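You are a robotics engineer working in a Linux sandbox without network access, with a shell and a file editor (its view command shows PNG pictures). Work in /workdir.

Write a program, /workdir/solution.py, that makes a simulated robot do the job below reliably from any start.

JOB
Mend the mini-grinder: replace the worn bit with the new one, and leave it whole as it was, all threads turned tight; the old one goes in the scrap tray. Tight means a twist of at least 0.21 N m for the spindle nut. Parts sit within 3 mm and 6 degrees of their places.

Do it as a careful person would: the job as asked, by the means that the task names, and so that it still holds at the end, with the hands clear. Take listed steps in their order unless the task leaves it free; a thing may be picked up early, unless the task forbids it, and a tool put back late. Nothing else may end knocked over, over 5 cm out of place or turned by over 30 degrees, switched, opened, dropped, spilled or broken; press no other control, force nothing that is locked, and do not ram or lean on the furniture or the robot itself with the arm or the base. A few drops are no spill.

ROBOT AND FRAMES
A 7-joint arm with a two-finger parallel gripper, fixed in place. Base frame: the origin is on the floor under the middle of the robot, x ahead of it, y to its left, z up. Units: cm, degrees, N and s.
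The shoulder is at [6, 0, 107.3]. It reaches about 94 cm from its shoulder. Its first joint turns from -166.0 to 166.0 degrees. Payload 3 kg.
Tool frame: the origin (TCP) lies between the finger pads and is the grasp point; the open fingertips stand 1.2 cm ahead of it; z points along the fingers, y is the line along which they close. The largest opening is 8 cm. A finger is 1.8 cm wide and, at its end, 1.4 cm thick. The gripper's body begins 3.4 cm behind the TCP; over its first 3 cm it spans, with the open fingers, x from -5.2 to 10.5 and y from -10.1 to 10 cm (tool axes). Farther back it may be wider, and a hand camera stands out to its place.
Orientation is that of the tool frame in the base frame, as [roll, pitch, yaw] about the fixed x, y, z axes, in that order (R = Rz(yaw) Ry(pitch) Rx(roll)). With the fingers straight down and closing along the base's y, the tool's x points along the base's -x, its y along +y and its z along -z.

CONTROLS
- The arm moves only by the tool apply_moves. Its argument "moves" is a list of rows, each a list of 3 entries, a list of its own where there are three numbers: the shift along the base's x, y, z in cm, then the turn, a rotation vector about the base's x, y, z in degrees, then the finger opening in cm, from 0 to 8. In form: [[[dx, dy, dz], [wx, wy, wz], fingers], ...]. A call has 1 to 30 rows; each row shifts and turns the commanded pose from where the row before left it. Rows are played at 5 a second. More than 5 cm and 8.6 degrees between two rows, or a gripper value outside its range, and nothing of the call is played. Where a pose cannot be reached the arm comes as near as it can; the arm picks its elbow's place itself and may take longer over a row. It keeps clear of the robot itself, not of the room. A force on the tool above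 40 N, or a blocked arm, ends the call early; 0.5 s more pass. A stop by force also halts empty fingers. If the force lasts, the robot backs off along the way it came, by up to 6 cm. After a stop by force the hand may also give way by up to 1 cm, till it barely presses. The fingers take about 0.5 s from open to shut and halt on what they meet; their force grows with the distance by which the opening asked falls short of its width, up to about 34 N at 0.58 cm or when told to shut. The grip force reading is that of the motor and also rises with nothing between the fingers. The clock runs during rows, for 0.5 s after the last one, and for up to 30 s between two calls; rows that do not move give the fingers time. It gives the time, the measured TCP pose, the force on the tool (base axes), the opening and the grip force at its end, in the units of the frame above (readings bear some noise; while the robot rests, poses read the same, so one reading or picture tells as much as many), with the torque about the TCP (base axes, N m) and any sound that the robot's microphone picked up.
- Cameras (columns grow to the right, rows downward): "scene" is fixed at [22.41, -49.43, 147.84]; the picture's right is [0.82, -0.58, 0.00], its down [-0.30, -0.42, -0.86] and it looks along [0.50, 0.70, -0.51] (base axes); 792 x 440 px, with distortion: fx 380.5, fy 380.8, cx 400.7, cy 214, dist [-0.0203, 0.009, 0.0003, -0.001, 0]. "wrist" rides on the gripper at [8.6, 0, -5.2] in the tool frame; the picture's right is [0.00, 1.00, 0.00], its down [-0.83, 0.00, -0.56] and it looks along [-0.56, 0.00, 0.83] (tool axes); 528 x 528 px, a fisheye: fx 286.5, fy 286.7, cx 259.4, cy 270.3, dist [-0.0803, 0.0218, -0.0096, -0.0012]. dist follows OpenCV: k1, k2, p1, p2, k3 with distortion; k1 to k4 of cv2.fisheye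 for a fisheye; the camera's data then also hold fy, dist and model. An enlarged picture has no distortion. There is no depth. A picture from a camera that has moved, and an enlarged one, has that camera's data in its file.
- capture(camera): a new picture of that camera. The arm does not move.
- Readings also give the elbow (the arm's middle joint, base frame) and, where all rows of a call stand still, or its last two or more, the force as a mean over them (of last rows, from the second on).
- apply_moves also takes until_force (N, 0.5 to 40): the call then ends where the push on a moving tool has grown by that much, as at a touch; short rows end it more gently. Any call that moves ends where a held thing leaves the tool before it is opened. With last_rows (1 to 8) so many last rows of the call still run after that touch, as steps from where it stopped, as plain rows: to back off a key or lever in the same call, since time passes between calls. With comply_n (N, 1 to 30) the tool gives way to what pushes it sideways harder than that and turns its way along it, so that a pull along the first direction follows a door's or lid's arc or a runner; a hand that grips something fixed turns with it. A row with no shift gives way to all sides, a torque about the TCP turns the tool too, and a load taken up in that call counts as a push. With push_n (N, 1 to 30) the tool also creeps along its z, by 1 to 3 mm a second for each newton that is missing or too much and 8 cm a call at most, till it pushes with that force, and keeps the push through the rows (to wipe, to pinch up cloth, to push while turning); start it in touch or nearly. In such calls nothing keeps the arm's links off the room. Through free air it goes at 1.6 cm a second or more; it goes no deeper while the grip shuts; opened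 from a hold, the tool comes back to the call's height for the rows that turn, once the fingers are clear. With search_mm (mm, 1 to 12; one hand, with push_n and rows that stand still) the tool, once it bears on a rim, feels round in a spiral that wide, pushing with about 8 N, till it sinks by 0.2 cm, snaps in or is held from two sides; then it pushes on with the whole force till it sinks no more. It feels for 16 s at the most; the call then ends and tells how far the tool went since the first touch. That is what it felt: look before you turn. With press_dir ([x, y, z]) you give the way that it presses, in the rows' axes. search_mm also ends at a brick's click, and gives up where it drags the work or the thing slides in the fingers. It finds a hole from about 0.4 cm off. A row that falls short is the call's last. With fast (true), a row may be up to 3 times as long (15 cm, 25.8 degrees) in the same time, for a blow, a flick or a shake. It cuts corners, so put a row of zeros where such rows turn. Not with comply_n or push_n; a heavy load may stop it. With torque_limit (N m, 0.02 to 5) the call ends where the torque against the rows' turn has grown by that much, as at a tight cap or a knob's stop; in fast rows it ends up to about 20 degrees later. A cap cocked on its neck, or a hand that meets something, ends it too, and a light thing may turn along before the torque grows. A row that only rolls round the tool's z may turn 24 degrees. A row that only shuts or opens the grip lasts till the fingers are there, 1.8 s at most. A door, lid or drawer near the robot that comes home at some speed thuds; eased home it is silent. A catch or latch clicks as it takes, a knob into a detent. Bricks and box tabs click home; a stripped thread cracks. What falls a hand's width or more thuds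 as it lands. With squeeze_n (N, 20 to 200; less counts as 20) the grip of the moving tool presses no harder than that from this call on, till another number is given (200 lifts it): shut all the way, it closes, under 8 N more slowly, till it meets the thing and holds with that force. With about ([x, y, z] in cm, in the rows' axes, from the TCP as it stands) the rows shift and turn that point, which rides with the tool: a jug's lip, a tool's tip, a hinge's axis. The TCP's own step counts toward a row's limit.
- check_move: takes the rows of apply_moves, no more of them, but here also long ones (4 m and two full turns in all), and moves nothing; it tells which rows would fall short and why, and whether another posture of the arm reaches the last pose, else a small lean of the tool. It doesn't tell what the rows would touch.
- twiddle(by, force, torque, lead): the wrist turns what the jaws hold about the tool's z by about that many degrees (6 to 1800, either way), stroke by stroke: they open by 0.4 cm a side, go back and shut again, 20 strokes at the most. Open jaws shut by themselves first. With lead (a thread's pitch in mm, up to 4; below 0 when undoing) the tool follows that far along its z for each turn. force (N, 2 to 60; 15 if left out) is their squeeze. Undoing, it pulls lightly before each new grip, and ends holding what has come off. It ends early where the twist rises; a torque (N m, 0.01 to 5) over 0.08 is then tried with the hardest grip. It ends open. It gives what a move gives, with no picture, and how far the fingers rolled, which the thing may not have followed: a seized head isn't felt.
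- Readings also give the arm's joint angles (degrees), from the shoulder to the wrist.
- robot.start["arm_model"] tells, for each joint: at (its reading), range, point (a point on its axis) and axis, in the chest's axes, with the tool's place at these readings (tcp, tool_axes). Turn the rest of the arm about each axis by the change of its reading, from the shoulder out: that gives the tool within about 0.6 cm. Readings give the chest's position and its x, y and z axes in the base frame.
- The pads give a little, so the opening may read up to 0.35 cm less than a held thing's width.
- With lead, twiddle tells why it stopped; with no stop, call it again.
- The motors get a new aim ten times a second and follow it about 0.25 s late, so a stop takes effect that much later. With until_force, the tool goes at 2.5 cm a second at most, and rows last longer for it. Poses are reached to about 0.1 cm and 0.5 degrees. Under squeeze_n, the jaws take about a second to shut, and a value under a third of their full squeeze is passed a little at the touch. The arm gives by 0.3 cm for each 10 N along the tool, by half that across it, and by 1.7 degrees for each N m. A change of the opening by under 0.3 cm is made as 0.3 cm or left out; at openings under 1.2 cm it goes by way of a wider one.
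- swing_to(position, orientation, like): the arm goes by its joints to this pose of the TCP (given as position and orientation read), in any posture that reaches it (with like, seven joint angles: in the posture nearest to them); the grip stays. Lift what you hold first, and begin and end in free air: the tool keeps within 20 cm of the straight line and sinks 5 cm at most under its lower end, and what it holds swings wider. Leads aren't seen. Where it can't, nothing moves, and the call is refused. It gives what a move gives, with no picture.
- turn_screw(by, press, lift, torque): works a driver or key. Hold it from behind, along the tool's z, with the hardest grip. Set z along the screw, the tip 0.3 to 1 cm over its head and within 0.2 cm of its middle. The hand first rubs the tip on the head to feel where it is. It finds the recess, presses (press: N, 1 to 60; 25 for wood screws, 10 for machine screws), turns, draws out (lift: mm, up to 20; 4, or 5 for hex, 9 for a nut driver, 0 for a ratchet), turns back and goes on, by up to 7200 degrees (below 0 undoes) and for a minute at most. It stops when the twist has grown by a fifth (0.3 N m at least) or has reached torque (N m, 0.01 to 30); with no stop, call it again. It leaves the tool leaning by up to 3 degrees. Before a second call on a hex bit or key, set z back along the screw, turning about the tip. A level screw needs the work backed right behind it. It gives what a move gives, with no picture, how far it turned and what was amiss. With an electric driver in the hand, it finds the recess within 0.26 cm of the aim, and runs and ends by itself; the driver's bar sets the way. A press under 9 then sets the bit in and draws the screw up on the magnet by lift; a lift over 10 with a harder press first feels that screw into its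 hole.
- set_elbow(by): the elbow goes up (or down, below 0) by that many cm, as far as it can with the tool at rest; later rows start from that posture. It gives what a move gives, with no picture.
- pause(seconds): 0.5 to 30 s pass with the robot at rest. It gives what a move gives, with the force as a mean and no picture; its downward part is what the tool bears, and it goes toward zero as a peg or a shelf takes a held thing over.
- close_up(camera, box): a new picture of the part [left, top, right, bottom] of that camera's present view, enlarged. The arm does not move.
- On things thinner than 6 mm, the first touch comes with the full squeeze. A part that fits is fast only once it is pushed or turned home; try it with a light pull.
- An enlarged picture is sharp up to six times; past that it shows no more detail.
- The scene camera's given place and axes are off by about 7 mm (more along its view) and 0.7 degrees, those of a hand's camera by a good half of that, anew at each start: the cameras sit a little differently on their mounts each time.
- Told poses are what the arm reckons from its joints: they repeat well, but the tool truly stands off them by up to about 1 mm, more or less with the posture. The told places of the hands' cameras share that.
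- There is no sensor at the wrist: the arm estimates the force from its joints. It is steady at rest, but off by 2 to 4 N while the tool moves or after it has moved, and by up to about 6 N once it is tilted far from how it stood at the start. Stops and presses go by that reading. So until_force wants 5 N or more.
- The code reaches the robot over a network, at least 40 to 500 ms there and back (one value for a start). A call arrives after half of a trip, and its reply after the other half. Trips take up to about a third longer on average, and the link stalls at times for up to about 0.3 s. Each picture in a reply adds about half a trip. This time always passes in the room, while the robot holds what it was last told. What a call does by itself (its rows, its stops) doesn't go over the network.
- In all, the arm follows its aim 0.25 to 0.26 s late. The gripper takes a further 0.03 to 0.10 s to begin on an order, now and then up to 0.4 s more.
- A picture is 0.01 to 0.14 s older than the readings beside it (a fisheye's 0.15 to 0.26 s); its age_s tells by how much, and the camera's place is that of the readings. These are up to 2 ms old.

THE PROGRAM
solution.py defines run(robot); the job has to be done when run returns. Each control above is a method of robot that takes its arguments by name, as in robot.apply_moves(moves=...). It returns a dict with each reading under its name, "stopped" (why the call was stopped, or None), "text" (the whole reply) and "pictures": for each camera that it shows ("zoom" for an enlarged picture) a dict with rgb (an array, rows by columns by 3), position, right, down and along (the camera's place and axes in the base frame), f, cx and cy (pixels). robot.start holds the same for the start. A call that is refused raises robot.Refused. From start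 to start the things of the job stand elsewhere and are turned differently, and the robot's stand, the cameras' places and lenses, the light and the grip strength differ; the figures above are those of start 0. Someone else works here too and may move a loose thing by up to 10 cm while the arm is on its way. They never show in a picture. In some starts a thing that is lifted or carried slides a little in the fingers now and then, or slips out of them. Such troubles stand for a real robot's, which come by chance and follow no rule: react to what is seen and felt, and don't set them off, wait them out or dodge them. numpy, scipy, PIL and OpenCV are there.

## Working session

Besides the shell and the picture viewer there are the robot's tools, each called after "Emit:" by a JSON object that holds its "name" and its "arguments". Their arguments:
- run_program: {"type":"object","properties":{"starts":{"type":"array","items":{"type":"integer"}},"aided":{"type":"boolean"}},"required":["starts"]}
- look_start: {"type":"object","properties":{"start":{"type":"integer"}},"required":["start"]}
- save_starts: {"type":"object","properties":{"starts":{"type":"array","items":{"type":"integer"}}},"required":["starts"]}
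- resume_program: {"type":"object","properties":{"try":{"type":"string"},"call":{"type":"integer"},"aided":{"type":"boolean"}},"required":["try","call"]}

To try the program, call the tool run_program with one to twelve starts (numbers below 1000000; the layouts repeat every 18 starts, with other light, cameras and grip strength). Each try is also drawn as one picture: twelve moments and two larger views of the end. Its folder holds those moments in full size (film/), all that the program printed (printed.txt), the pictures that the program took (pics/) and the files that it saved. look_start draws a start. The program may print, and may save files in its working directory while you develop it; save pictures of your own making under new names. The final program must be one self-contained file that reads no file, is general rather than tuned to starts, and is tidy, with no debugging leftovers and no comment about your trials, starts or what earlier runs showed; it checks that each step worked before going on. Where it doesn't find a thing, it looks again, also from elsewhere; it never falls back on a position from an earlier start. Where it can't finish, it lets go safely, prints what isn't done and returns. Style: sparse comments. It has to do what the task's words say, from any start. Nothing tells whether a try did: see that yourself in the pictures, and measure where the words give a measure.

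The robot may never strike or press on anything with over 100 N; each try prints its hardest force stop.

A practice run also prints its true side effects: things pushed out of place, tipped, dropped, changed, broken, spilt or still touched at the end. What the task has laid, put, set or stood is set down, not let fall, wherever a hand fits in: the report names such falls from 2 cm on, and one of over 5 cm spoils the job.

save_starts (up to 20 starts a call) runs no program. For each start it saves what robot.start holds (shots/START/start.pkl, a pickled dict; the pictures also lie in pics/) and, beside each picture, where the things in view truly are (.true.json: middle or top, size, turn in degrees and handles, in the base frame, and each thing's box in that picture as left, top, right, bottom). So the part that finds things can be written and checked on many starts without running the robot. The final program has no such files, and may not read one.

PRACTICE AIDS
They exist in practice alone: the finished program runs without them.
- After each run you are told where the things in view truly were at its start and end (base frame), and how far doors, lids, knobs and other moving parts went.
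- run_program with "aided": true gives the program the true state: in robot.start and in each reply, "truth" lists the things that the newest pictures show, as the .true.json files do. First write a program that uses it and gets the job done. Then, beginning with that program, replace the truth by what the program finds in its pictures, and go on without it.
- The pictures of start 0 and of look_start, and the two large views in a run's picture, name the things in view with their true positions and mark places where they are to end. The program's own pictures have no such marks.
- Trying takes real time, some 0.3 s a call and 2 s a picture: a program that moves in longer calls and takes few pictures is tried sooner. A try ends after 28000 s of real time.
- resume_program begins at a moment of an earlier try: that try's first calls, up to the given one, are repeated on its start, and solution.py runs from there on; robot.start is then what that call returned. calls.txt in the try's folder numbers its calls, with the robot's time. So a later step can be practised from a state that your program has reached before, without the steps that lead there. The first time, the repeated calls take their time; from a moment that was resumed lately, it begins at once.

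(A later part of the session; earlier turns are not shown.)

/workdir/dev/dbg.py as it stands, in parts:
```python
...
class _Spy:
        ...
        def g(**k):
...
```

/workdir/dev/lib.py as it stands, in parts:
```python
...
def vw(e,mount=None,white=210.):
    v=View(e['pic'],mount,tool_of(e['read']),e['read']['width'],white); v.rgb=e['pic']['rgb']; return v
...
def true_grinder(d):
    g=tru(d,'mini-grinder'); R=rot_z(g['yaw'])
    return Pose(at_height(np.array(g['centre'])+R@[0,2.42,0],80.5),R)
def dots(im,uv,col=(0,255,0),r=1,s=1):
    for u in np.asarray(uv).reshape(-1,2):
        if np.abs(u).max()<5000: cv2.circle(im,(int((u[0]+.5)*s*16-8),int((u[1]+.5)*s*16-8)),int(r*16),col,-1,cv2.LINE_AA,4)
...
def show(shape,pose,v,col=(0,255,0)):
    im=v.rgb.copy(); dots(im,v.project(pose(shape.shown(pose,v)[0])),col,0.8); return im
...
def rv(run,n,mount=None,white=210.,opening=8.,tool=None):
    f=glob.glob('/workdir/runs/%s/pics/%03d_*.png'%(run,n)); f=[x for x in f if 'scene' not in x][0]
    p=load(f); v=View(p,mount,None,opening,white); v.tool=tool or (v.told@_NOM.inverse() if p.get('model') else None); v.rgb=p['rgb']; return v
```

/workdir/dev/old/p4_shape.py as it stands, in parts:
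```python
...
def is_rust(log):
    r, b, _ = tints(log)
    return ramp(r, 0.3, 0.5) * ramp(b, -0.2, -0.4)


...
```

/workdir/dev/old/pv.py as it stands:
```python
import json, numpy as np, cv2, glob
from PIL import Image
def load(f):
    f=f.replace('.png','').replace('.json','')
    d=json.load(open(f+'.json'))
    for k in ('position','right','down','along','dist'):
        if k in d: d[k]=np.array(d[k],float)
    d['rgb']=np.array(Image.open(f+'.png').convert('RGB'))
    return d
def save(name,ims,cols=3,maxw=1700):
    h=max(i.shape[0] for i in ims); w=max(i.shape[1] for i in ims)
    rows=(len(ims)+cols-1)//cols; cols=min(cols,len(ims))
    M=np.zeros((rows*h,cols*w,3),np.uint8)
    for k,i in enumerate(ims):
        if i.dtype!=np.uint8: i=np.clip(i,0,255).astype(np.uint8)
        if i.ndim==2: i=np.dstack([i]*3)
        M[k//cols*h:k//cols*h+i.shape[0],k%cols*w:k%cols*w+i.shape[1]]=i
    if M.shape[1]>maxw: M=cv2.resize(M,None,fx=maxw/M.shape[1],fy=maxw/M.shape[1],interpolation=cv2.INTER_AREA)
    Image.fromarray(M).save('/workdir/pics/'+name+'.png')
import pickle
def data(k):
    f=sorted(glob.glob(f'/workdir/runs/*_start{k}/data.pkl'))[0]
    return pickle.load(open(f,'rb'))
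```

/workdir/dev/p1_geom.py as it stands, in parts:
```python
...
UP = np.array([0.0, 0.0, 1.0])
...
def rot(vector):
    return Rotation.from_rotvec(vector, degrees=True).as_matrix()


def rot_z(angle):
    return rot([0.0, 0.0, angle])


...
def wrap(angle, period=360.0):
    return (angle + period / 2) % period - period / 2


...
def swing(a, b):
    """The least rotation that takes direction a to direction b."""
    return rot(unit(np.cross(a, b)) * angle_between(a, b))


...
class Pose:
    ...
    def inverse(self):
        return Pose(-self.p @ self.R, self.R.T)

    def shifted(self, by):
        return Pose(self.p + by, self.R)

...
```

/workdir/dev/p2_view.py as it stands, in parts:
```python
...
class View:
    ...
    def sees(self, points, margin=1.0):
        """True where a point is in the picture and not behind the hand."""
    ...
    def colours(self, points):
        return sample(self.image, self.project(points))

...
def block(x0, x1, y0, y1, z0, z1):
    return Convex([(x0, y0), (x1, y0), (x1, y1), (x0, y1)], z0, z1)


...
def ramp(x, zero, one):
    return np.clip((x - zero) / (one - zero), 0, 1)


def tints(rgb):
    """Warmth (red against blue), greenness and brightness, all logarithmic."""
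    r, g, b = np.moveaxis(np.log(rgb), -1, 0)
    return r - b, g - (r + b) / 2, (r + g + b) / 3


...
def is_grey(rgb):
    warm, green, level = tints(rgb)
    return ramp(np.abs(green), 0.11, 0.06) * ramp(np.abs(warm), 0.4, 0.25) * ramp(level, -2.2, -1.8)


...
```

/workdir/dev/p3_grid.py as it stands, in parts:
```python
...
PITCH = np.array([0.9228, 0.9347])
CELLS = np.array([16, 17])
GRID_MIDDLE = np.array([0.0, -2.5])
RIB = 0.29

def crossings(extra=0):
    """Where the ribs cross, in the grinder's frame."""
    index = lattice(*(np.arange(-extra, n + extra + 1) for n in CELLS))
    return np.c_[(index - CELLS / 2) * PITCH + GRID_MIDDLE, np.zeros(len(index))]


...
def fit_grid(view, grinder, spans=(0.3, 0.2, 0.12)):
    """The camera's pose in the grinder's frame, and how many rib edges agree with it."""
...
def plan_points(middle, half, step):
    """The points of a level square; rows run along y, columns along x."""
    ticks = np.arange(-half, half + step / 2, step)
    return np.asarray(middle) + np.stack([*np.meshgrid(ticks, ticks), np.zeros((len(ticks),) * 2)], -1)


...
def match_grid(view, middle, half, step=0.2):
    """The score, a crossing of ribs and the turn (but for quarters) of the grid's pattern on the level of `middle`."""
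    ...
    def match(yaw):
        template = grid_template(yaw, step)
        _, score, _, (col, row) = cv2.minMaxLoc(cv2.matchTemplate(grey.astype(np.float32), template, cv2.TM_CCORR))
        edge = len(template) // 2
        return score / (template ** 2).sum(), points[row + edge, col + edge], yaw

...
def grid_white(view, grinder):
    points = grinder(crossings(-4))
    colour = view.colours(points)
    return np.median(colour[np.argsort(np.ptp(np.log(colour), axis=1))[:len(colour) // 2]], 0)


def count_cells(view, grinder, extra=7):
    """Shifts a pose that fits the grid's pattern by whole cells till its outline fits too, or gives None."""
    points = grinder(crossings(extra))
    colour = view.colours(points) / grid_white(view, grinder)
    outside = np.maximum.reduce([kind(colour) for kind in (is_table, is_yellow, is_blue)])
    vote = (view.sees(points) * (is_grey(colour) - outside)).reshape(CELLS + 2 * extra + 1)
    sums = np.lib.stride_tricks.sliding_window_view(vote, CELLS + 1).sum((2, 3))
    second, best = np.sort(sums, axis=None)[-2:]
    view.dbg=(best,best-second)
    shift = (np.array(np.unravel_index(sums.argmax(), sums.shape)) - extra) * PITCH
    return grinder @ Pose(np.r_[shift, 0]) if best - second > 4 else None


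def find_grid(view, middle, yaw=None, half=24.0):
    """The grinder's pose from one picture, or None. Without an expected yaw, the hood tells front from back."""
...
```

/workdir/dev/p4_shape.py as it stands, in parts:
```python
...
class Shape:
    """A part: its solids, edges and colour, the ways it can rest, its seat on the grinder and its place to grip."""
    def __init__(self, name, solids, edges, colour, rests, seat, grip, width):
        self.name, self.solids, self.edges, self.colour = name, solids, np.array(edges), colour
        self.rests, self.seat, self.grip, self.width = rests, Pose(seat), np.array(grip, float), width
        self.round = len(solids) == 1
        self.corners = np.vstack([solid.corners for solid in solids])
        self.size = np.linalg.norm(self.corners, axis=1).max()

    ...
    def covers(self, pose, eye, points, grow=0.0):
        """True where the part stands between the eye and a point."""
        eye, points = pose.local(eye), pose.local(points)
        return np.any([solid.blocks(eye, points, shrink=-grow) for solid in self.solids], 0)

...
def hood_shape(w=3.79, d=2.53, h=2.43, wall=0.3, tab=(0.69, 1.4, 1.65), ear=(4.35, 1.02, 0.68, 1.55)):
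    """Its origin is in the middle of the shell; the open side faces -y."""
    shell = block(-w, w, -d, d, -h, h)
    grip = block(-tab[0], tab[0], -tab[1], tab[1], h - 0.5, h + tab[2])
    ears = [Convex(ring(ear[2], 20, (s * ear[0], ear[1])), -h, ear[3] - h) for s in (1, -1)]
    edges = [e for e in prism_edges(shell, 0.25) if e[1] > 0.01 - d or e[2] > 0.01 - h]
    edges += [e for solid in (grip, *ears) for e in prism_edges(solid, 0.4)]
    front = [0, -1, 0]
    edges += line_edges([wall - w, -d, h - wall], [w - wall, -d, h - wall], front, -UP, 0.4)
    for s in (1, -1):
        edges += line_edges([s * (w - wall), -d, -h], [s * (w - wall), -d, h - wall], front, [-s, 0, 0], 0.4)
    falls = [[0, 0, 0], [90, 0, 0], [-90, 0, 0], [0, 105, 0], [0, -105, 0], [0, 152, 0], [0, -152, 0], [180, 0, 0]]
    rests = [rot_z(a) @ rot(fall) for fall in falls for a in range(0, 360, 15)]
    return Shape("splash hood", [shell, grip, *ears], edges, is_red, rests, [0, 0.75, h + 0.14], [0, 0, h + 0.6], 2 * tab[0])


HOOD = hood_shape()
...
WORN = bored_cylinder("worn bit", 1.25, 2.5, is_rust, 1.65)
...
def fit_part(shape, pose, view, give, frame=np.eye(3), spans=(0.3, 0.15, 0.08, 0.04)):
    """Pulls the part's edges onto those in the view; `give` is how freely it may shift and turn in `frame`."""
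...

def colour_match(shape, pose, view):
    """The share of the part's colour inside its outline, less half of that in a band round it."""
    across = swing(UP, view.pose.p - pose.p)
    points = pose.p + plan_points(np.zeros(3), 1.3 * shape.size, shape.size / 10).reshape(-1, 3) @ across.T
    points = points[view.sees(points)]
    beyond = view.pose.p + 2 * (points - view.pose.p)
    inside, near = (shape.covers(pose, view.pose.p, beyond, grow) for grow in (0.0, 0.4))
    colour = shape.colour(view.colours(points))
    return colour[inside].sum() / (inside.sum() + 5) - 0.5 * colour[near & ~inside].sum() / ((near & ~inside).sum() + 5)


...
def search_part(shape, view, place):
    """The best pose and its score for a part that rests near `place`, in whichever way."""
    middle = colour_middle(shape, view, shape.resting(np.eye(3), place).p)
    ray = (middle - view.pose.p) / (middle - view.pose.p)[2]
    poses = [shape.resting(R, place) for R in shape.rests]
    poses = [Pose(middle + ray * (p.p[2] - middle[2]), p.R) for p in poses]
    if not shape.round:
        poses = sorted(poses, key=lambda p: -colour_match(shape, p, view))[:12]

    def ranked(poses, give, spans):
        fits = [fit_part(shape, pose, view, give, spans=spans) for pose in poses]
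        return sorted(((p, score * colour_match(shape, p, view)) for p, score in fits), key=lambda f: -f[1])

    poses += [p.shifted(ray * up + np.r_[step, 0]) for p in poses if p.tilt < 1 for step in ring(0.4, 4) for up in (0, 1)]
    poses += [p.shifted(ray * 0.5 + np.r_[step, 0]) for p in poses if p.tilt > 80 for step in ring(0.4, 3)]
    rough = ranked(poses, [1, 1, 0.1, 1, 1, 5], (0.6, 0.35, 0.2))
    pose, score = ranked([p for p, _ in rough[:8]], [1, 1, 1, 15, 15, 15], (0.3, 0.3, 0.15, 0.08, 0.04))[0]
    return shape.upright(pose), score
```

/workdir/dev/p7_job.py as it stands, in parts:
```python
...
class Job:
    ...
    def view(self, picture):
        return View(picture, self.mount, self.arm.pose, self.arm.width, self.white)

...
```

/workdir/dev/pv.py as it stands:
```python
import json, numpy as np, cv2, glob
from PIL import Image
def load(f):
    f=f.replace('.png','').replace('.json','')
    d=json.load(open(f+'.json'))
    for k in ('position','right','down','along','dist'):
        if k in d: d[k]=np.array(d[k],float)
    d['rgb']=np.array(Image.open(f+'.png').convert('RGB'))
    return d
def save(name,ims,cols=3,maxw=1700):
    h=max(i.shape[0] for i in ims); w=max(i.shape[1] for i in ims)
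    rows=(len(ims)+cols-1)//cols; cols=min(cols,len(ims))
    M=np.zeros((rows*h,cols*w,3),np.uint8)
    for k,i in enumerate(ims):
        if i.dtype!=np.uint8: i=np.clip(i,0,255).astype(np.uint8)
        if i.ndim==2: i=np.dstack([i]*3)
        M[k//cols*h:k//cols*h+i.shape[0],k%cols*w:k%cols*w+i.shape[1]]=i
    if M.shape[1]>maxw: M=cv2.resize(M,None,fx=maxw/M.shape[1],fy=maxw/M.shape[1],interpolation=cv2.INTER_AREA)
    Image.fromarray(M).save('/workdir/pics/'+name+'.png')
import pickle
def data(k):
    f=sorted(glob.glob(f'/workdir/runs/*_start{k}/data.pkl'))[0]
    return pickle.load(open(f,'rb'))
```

View /workdir/pics/a.png

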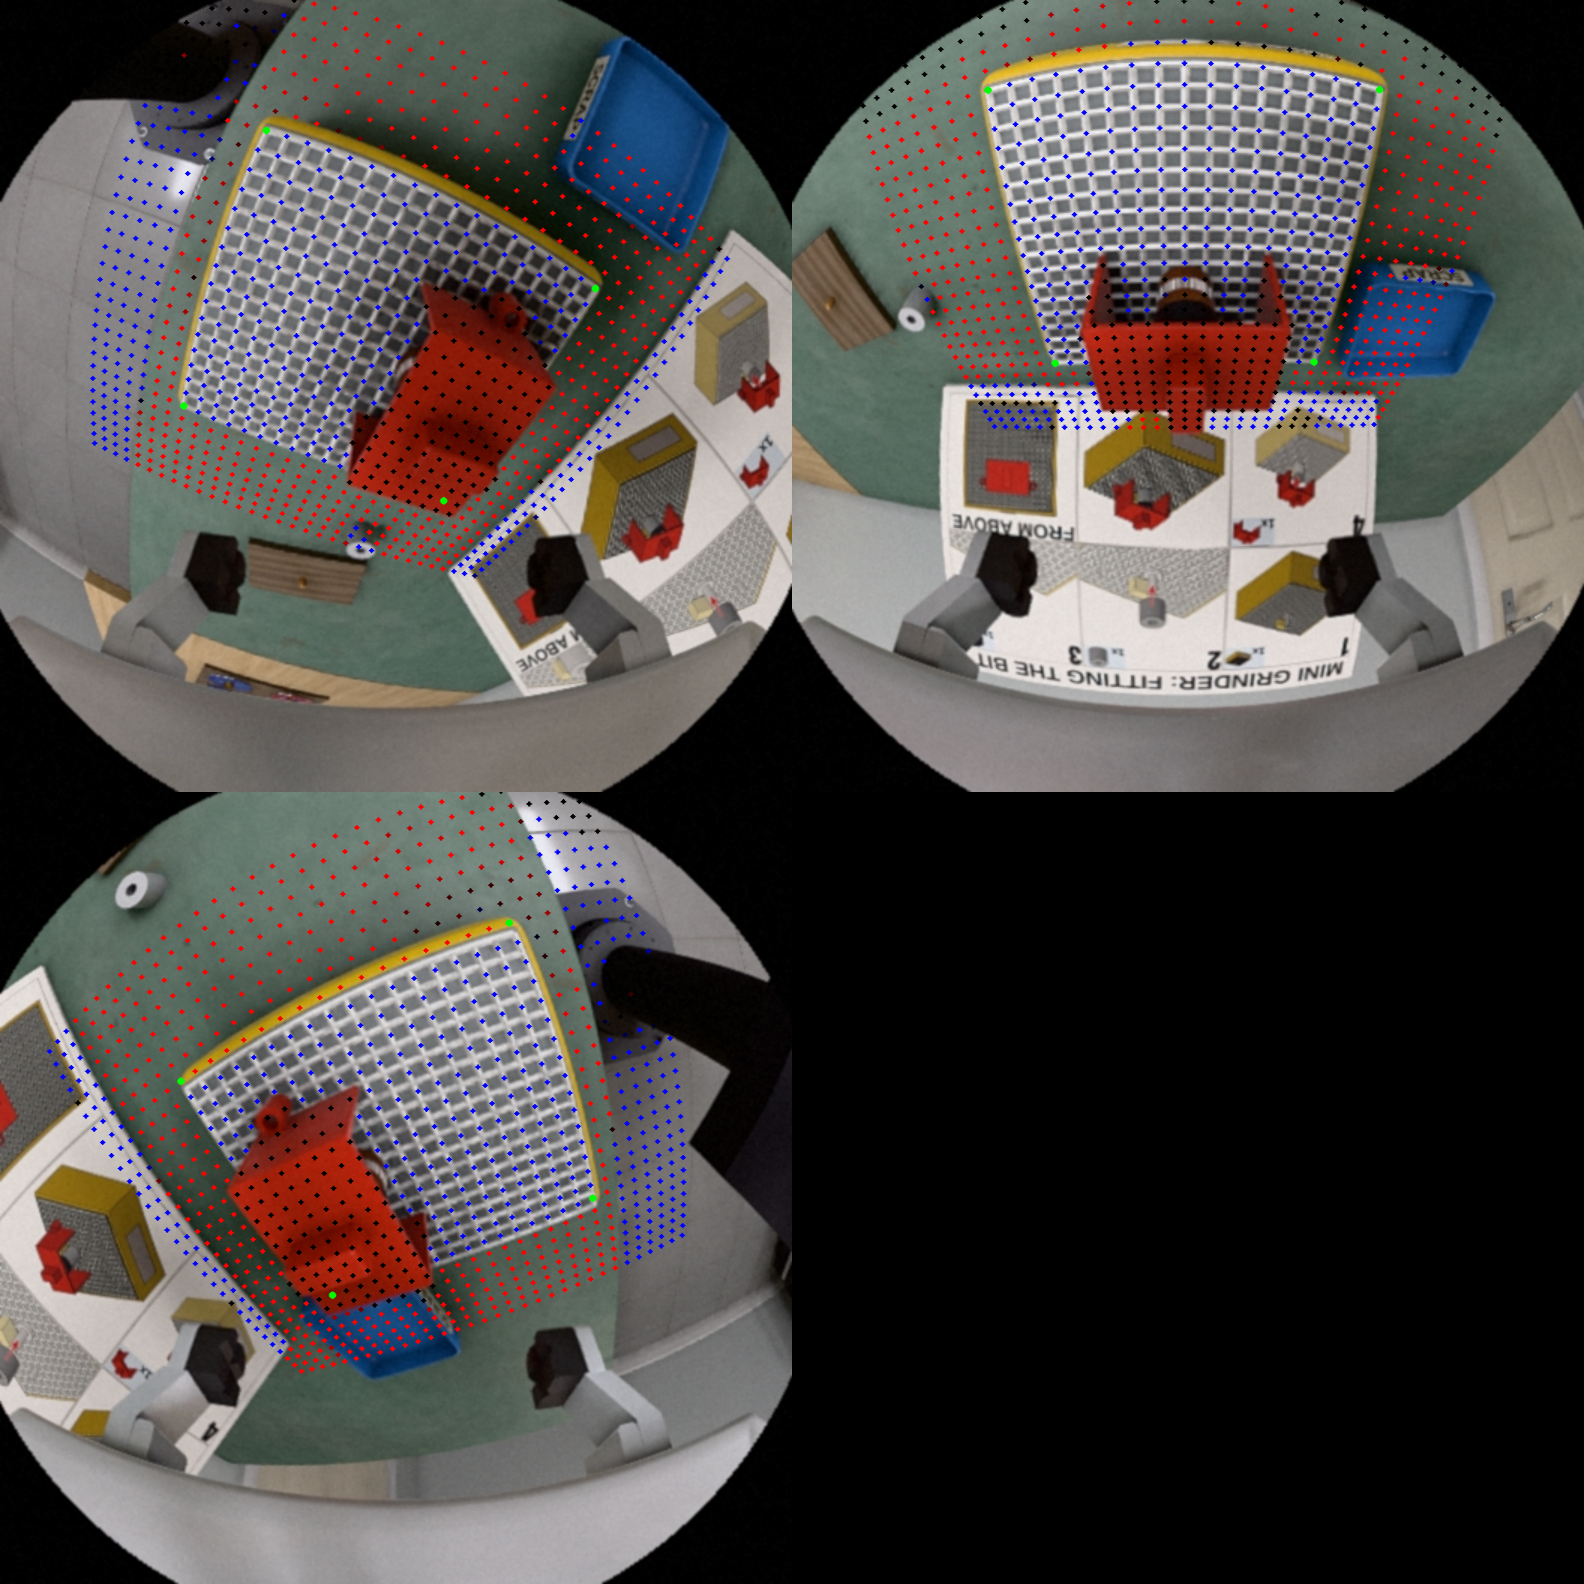

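```bash
cd /workdir/dev; python3 - <<'E'
s=open('p3_grid.py').read()
old=s[s.index("    colour = view.colours(points) / grid_white"):s.index("    sums = np.lib")]
new='''    colour = view.colours(np.array([points, points - PLATE * UP])) / grid_white(view, grinder)
    outside = np.maximum.reduce([kind(colour) for kind in (is_table, is_yellow, is_blue)])
    vote = (view.sees(points) * (is_grey(colour) - outside).min(0)).reshape(CELLS + 2 * extra + 1)
'''
s=s.replace(old,new).replace("RIB = 0.29","RIB, PLATE = 0.29, 0.45")
open('p3_grid.py','w').write(s)
E
cat > t12.py <<'E'
from lib import *
import sys
G=Pose([46.16,30.3,80.5],rot_z(-41.8))
for PLATE in (0.3,0.45,0.6):
  globals()['PLATE']=PLATE
  o=[]
  for run,G,ns in (('012_start1',Pose([46.16,30.3,80.5],rot_z(-41.8)),(9,12,16,19,23,26,30)),('012_start0',Pose([51.7,47.2,80.5],rot_z(-65.5)),(9,12,16,19,23,26,30))):
    v=rv(run,4); H=find_grid(v,G.p); w=grid_white(v,H)*210
    for n in ns:
        try: v=rv(run,n,None,w)
        except IndexError: continue
        F=find_grid(v,G.p,G.yaw,14); o.append((round(float(v.dbg[1])),F and round(np.linalg.norm(F.p-G.p),1)))
  print(PLATE,o)
PLATE=.45
for k in range(18,36):
    d=data(k); G=true_grinder(d); o=[]
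    v=vw(d['log'][0]); H=find_grid(v,G.p); w=grid_white(v,H)*210
    for j in (0,1,2,3,4,5,6,7):
        if d['log'][j]['pic'].get('model')!='fisheye': continue
        v=vw(d['log'][j],None,w); v.dbg=(0,0); F=find_grid(v,G.p,G.yaw,14); o.append('%d/%s'%(v.dbg[1],F and round(np.linalg.norm(F.p-G.p),1)))
    print(k,o)
E
python3 t12.py
```

```text
0.3 [(24, np.float64(0.1)), (22, np.float64(0.1)), (19, np.float64(0.2)), (0, None), (6, np.float64(0.2)), (1, None), (17, np.float64(0.1)), (8, np.float64(0.3)), (23, np.float64(0.3))]
0.45 [(24, np.float64(0.1)), (22, np.float64(0.1)), (19, np.float64(0.2)), (0, None), (6, np.float64(0.2)), (1, None), (17, np.float64(0.1)), (8, np.float64(0.3)), (23, np.float64(0.3))]
0.6 [(24, np.float64(0.1)), (22, np.float64(0.1)), (19, np.float64(0.2)), (0, None), (6, np.float64(0.2)), (1, None), (17, np.float64(0.1)), (8, np.float64(0.3)), (23, np.float64(0.3))]
18 ['23/0.7', '21/0.6', '17/0.8']
19 ['22/1.0', '22/0.7', '20/0.9']
20 ['16/0.3', '10/0.3', '11/0.3']
21 ['16/0.5', '11/0.5', '11/0.6']
22 ['6/0.6', '13/0.7', '16/0.4']
23 ['21/0.7', '21/0.7', '20/0.8']
24 ['11/0.5', '19/0.9', '22/0.5']
25 ['22/0.5', '21/0.7', '21/0.6']
26 ['23/0.8', '22/0.8', '20/0.8']
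27 ['21/0.4', '21/0.3', '18/0.4']
28 ['20/0.2', '24/0.3', '19/0.3']
29 ['22/0.5', '17/0.5', '21/0.4']
30 ['21/0.9', '18/0.7', '18/0.8']
31 ['14/0.6', '24/0.9', '23/0.7']
32 ['22/0.9', '14/0.7', '22/0.8']
33 ['22/1.5', '20/1.3', '23/1.3']
34 ['20/0.8', '16/0.6', '24/0.7']
35 ['23/0.4', '23/0.4', '20/0.5']
```

```bash
cd /workdir/dev; cat > t11.py <<'E'
from lib import *
G=Pose([46.16,30.3,80.5],rot_z(-41.8))
v=rv('012_start1',4); H=find_grid(v,G.p); w=grid_white(v,H)*210; print(w,H.p,H.yaw)
ims=[]
for n in (12,19,23,26):
    v=rv('012_start1',n,None,w)
    cam,ag=fit_grid(v,G); g=v.pose@cam.inverse(); print(n,g.p,g.tilt,ag)
    P=plan_points(np.array([0,-2.5,0]),12,0.03)
    im=np.clip(v.colours(g(P))*220,0,255).astype(np.uint8).copy()
    c=crossings(1); dots(im,(c[:,:2]-P[0,0,:2])/0.03,(255,0,255),2)
    c=crossings(0); dots(im,(c[:,:2]-P[0,0,:2])/0.03,(0,255,0),2)
    ims.append(im)
save('a',ims,2)
E
python3 t11.py
```

```text
[198.351 196.182 196.465] [46.215 30.201 80.464] -41.80872724411532
12 [46.154 30.361 80.446] 0.3348040494419401 410
19 [46.231 29.783 80.391] 0.2612918717471795 371
23 [46.164 30.429 80.609] 0.3870616024256568 414
26 [45.971 30.264 80.448] 1.4247474419580555 144
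```

View /workdir/pics/a.png

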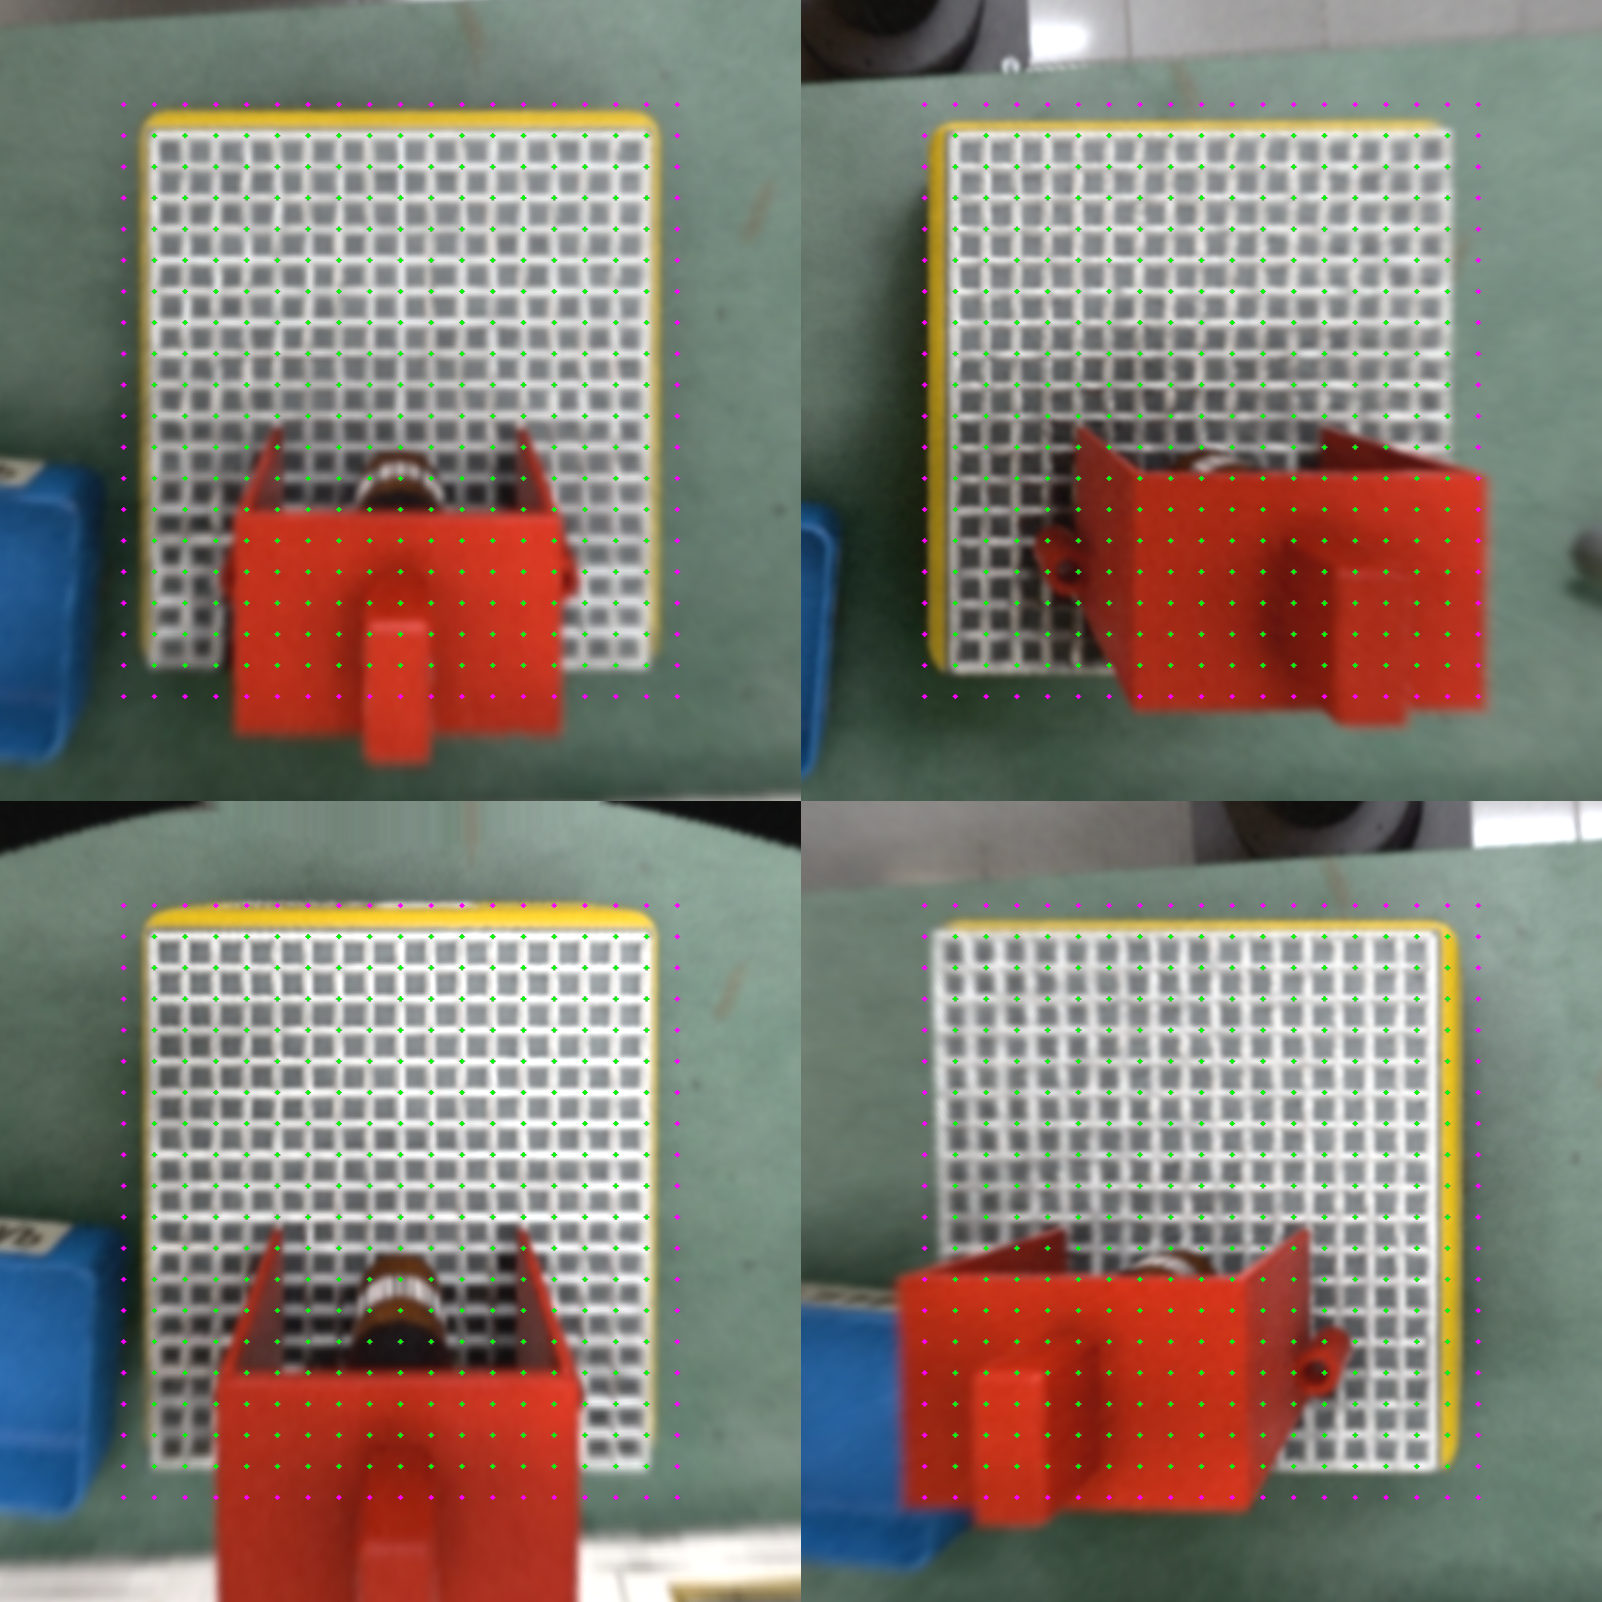

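```bash
cd /workdir/dev; cat > t11.py <<'E'
from lib import *
G=Pose([46.16,30.3,80.5],rot_z(-41.8))
v=rv('012_start1',4); H=find_grid(v,G.p); w=grid_white(v,H)*210; print(w,H.p,H.yaw)
ims=[]
for n in (19,23,26):
    v=rv('012_start1',n,None,w)
    sc,c,t=match_grid(v,G.p,24)
    R=rot_z(G.yaw+wrap(t-G.yaw,90))
    cam,ag=fit_grid(v,Pose(c-R@np.r_[GRID_MIDDLE,0],R)@Pose(np.r_[CELLS%2*PITCH/2,0]))
    g=v.pose@cam.inverse(); print(n,g.p,g.tilt,ag)
    P=plan_points(np.array([0,-2.5,0]),15,0.04)
    im=np.clip(v.colours(g(P))*220,0,255).astype(np.uint8).copy()
    points=g(crossings(7)); colour=v.colours(points)/grid_white(v,g)
    outside=np.maximum.reduce([k(colour) for k in (is_table,is_yellow,is_blue)])
    vote=v.sees(points)*(is_grey(colour)-outside); print(grid_white(v,g))
    for u,x in zip((crossings(7)[:,:2]-P[0,0,:2])/0.04,vote): dots(im,u,(int(255*max(0,-x)),0,int(255*max(0,x))),2)
    ims.append(im)
save('a',ims,2)
E
python3 t11.py
```

```text
[198.351 196.182 196.465] [46.215 30.201 80.464] -41.80872724411532
19 [42.995 28.916 80.354] 0.012230697225631143 324
[0.982 0.973 0.964]
23 [45.666 27.105 80.602] 0.41845676932755455 353
[1.126 1.122 1.121]
26 [43.073 29.129 80.35 ] 0.15222339549347047 360
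[1.    1.003 1.002]
```

View /workdir/pics/a.png

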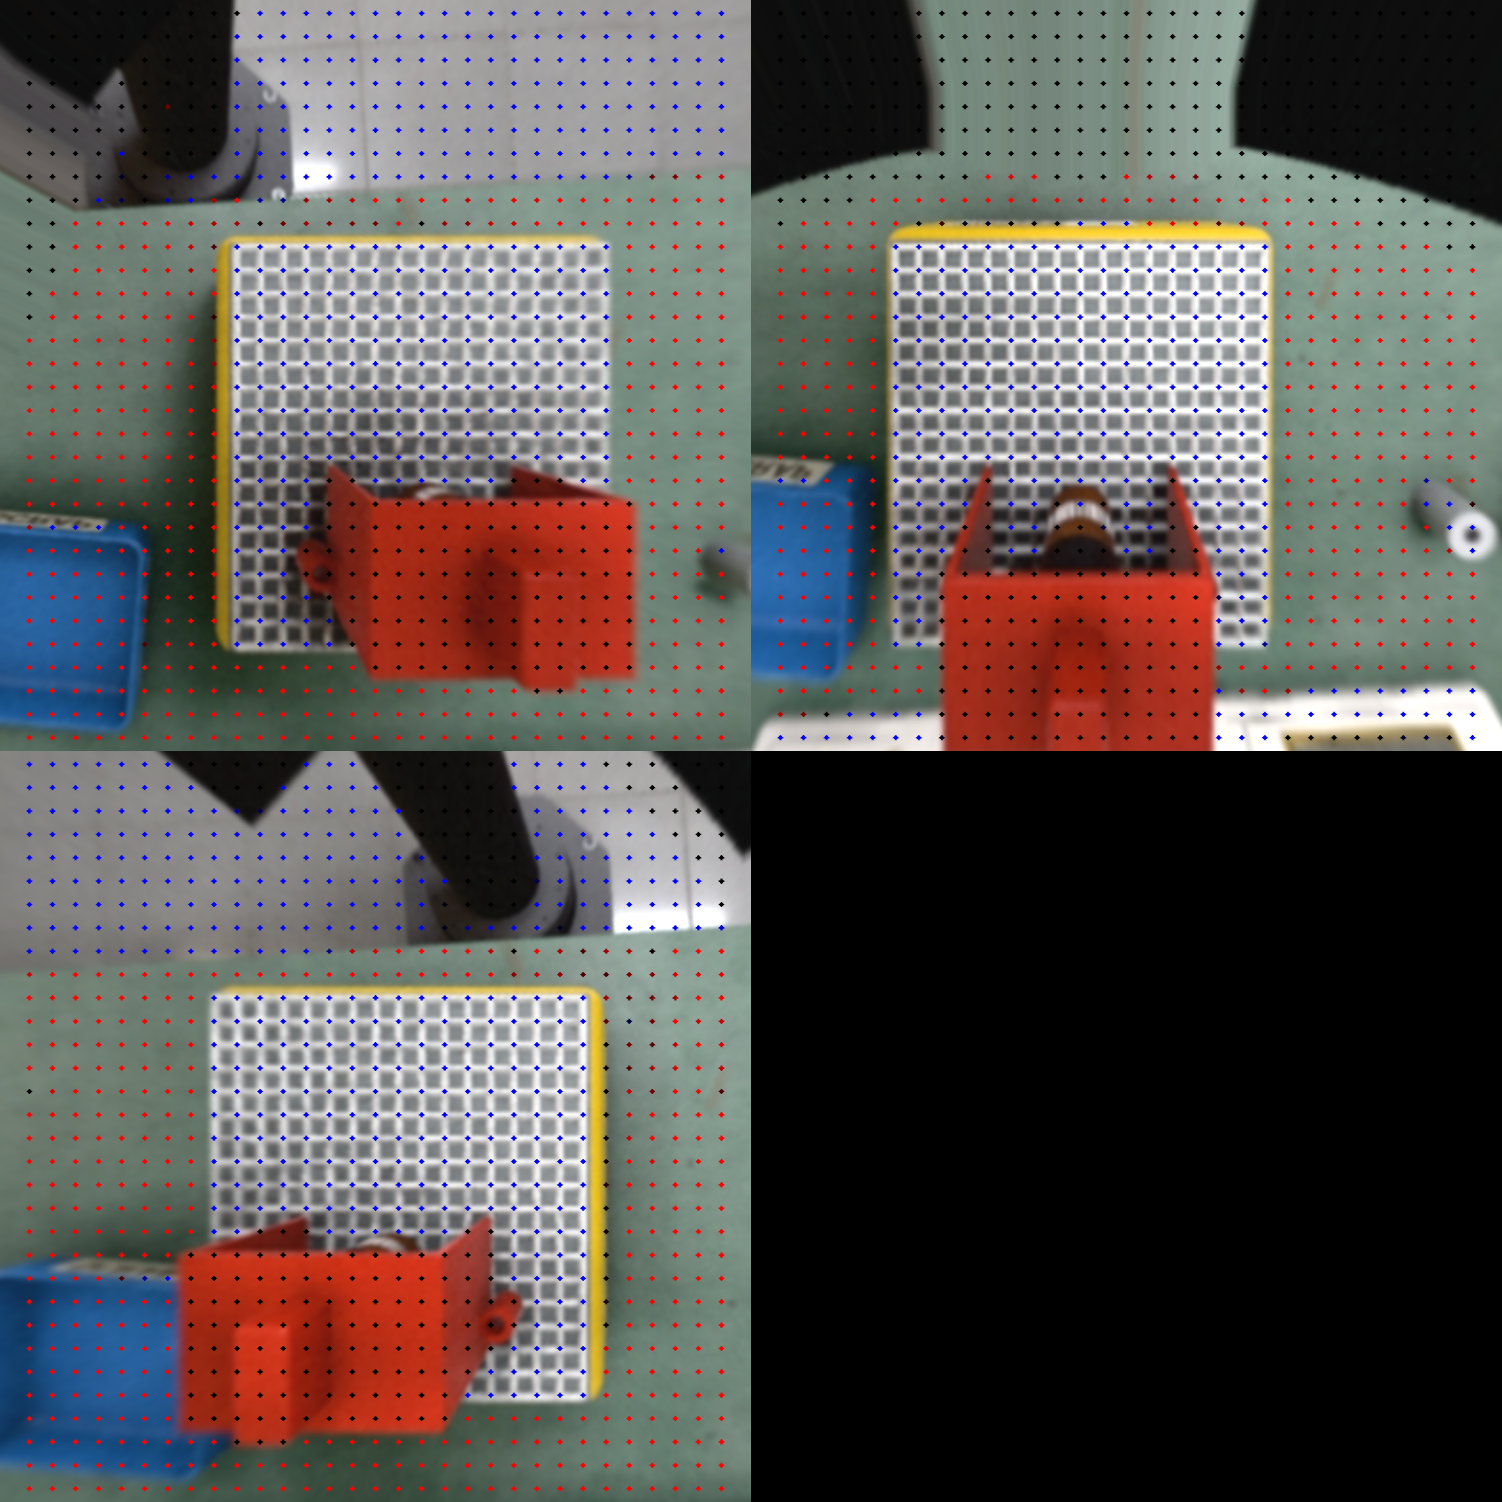

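```bash
cd /workdir/dev; python3 - <<'E'
s=open('p3_grid.py').read()
old=s[s.index("    colour = view.colours(np.array([points"):s.index("    sums = np.lib")]
new='''    colour = view.colours(points) / grid_white(view, grinder)
    outside = np.maximum.reduce([kind(colour) for kind in (is_table, is_yellow, is_blue)])
    hollow = tints(view.colours(points))[2] - tints(view.colours(grinder(crossings(extra) + np.r_[PITCH / 2, 0])))[2]
    ribbed = ndimage.maximum_filter(hollow.reshape(CELLS + 2 * extra + 1), 3).ravel()
    vote = (view.sees(points) * (is_grey(colour) * ramp(ribbed, 0.05, 0.15) - 2 * outside)).reshape(CELLS + 2 * extra + 1)
'''
s=s.replace(old,new).replace("RIB, PLATE = 0.29, 0.45","RIB = 0.29")
open('p3_grid.py','w').write(s)
E
sed -i 's/for PLATE in (0.3,0.45,0.6)/for PLATE in (0.3,)/' t12.py; python3 t12.py
```

```text
0.3 [(31, np.float64(0.1)), (29, np.float64(0.1)), (29, np.float64(0.2)), (29, np.float64(0.6)), (13, np.float64(0.2)), (20, np.float64(0.6)), (24, np.float64(0.1)), (8, np.float64(0.3)), (29, np.float64(0.3))]
18 ['31/0.7', '28/0.6', '28/0.8']
19 ['30/1.0', '30/0.7', '28/0.9']
20 ['17/0.3', '13/0.3', '10/0.3']
21 ['19/0.5', '11/0.5', '10/0.6']
22 ['9/0.6', '13/0.7', '26/0.4']
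23 ['25/0.7', '25/0.7', '28/0.8']
24 ['16/0.5', '24/0.9', '31/0.5']
25 ['31/0.5', '27/0.7', '30/0.6']
26 ['31/0.8', '31/0.8', '29/0.8']
27 ['30/0.4', '30/0.3', '17/0.4']
28 ['31/0.2', '40/0.3', '21/0.3']
29 ['22/0.5', '14/0.5', '29/0.4']
30 ['24/0.9', '18/0.7', '29/0.8']
31 ['22/0.6', '37/0.9', '30/0.7']
32 ['28/0.9', '22/0.7', '28/0.8']
33 ['30/1.5', '28/1.3', '29/1.3']
34 ['24/0.8', '18/0.6', '39/0.7']
35 ['37/0.4', '32/0.4', '24/0.5']
```

```bash
cd /workdir/dev; python3 - <<'E'
s=open('p4_shape.py').read()
s=s.replace('''    shell = block(-w, w, -d, d, -h, h)
''','''    shell = block(-w, w, -d, d, -h, h)
    walls = [block(-w, wall - w, -d, d, -h, h), block(w - wall, w, -d, d, -h, h),
             block(-w, w, d - wall, d, -h, h), block(-w, w, -d, d, h - wall, h)]
''').replace('Shape("splash hood", [shell, grip, *ears]','Shape("splash hood", [*walls, grip, *ears]')
s=s.replace('''def colour_match(shape, pose, view):
    """The share of the part's colour inside its outline, less half of that in a band round it."""
    across = swing(UP, view.pose.p - pose.p)
    points = pose.p + plan_points(np.zeros(3), 1.3 * shape.size, shape.size / 10).reshape(-1, 3) @ across.T
    points = points[view.sees(points)]
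    beyond = view.pose.p + 2 * (points - view.pose.p)
    inside, near = (shape.covers(pose, view.pose.p, beyond, grow) for grow in (0.0, 0.4))
    colour = shape.colour(view.colours(points))
    return colour[inside].sum() / (inside.sum() + 5) - 0.5 * colour[near & ~inside].sum() / ((near & ~inside).sum() + 5)
''','''def outline(shape, pose, view, points, grow=0.0):
    return shape.covers(pose, view.pose.p, 2 * points - view.pose.p, grow)


def colour_match(shape, pose, view):
    """How well the part's colour fills its outline, less half of its share in a band round it."""
    across = swing(UP, view.pose.p - pose.p)
    points = pose.p + plan_points(np.zeros(3), 1.3 * shape.size, shape.size / 10).reshape(-1, 3) @ across.T
    points = points[view.sees(points)]
    inside, near = (outline(shape, pose, view, points, grow) for grow in (0.0, 0.4))
    colour = shape.colour(view.colours(points))
    fill, spill = (colour[part].sum() / (part.sum() + 5) for part in (inside, near & ~inside))
    return min(fill / shape.fill, 1.0) - 0.5 * spill
''')
s=s.replace('''    if not shape.round:
        poses = sorted(poses, key=lambda p: -colour_match(shape, p, view))[:12]
''','''    if not shape.round:
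        points = plan_points(middle, 1.5 * shape.size, 0.5).reshape(-1, 3)
        poses = [p.shifted(middle - points[outline(shape, p, view, points)].mean(0)) for p in poses]
        poses = sorted(poses, key=lambda p: -colour_match(shape, p, view))[:10]
''')
s=s.replace("self.round = len(solids) == 1","self.round, self.fill = len(solids) == 1, 0.6 if colour is is_rust else 0.95")
open('p4_shape.py','w').write(s)
E
cat > t13.py <<'E'
from lib import *
import time,re
M=Pose([-0.37,0.48,-0.28],rot([0.33,0.41,0]))
v=rv('012_start2',4); H=find_grid(v,np.array([44.4,36.1,80.5])); w=grid_white(v,H)*210
ims=[]
for l in open('../runs/012_start2/printed.txt'):
    m=re.match(r'\d+ #\d+ pic(\d+) search splash hood \[(\d+)',l)
    if m and int(m[2])<30 and len(ims)<8:
        v=rv('012_start2',int(m[1]),M,w); t=time.time()
        p,s=search_part(HOOD,v,np.array([19.5,68,73.15])); print(m[1],p.p,round(p.yaw,1),round(p.tilt,1),round(s,2),round(time.time()-t,1))
        ims.append(show(HOOD,p,v))
M=Pose([-0.26,0.02,-0.22],rot([0.26,0.06,-0.14]))
v=rv('012_start0',4); H=find_grid(v,np.array([51.7,47.2,80.5])); w=grid_white(v,H)*210; print(w)
for n in (93,106,118,139):
    v=rv('012_start0',n,M,w); p,s=fit_part(WORN,Pose([51.8,47.24,82.2]),v,[.3]*3+[3]*3); print(n,p.p,s,colour_match(WORN,p,v))
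    im=show(WORN,p,v); im[...,2]=is_rust(v.image)*255; ims.append(im)
    c=v.colours(p([[0.85,0,1.25],[-.85,0,1.25],[0,.85,1.25],[0,-.85,1.25]])); print(np.array(tints(c)).T)
save('a',[cv2.resize(i,(420,420)) for i in ims],4)
E
python3 t13.py
```

```text
Traceback (most recent call last):
  File "/workdir/dev/t13.py", line 9, in <module>
    v=rv('012_start2',int(m[1]),M,w); t=time.time()
  File "/workdir/dev/lib.py", line 31, in rv
    f=glob.glob('/workdir/runs/%s/pics/%03d_*.png'%(run,n)); f=[x for x in f if 'scene' not in x][0]
                                                               ~~~~~~~~~~~~~~~~~~~~~~~~~~~~~~~~~~^^^
IndexError: list index out of range
```

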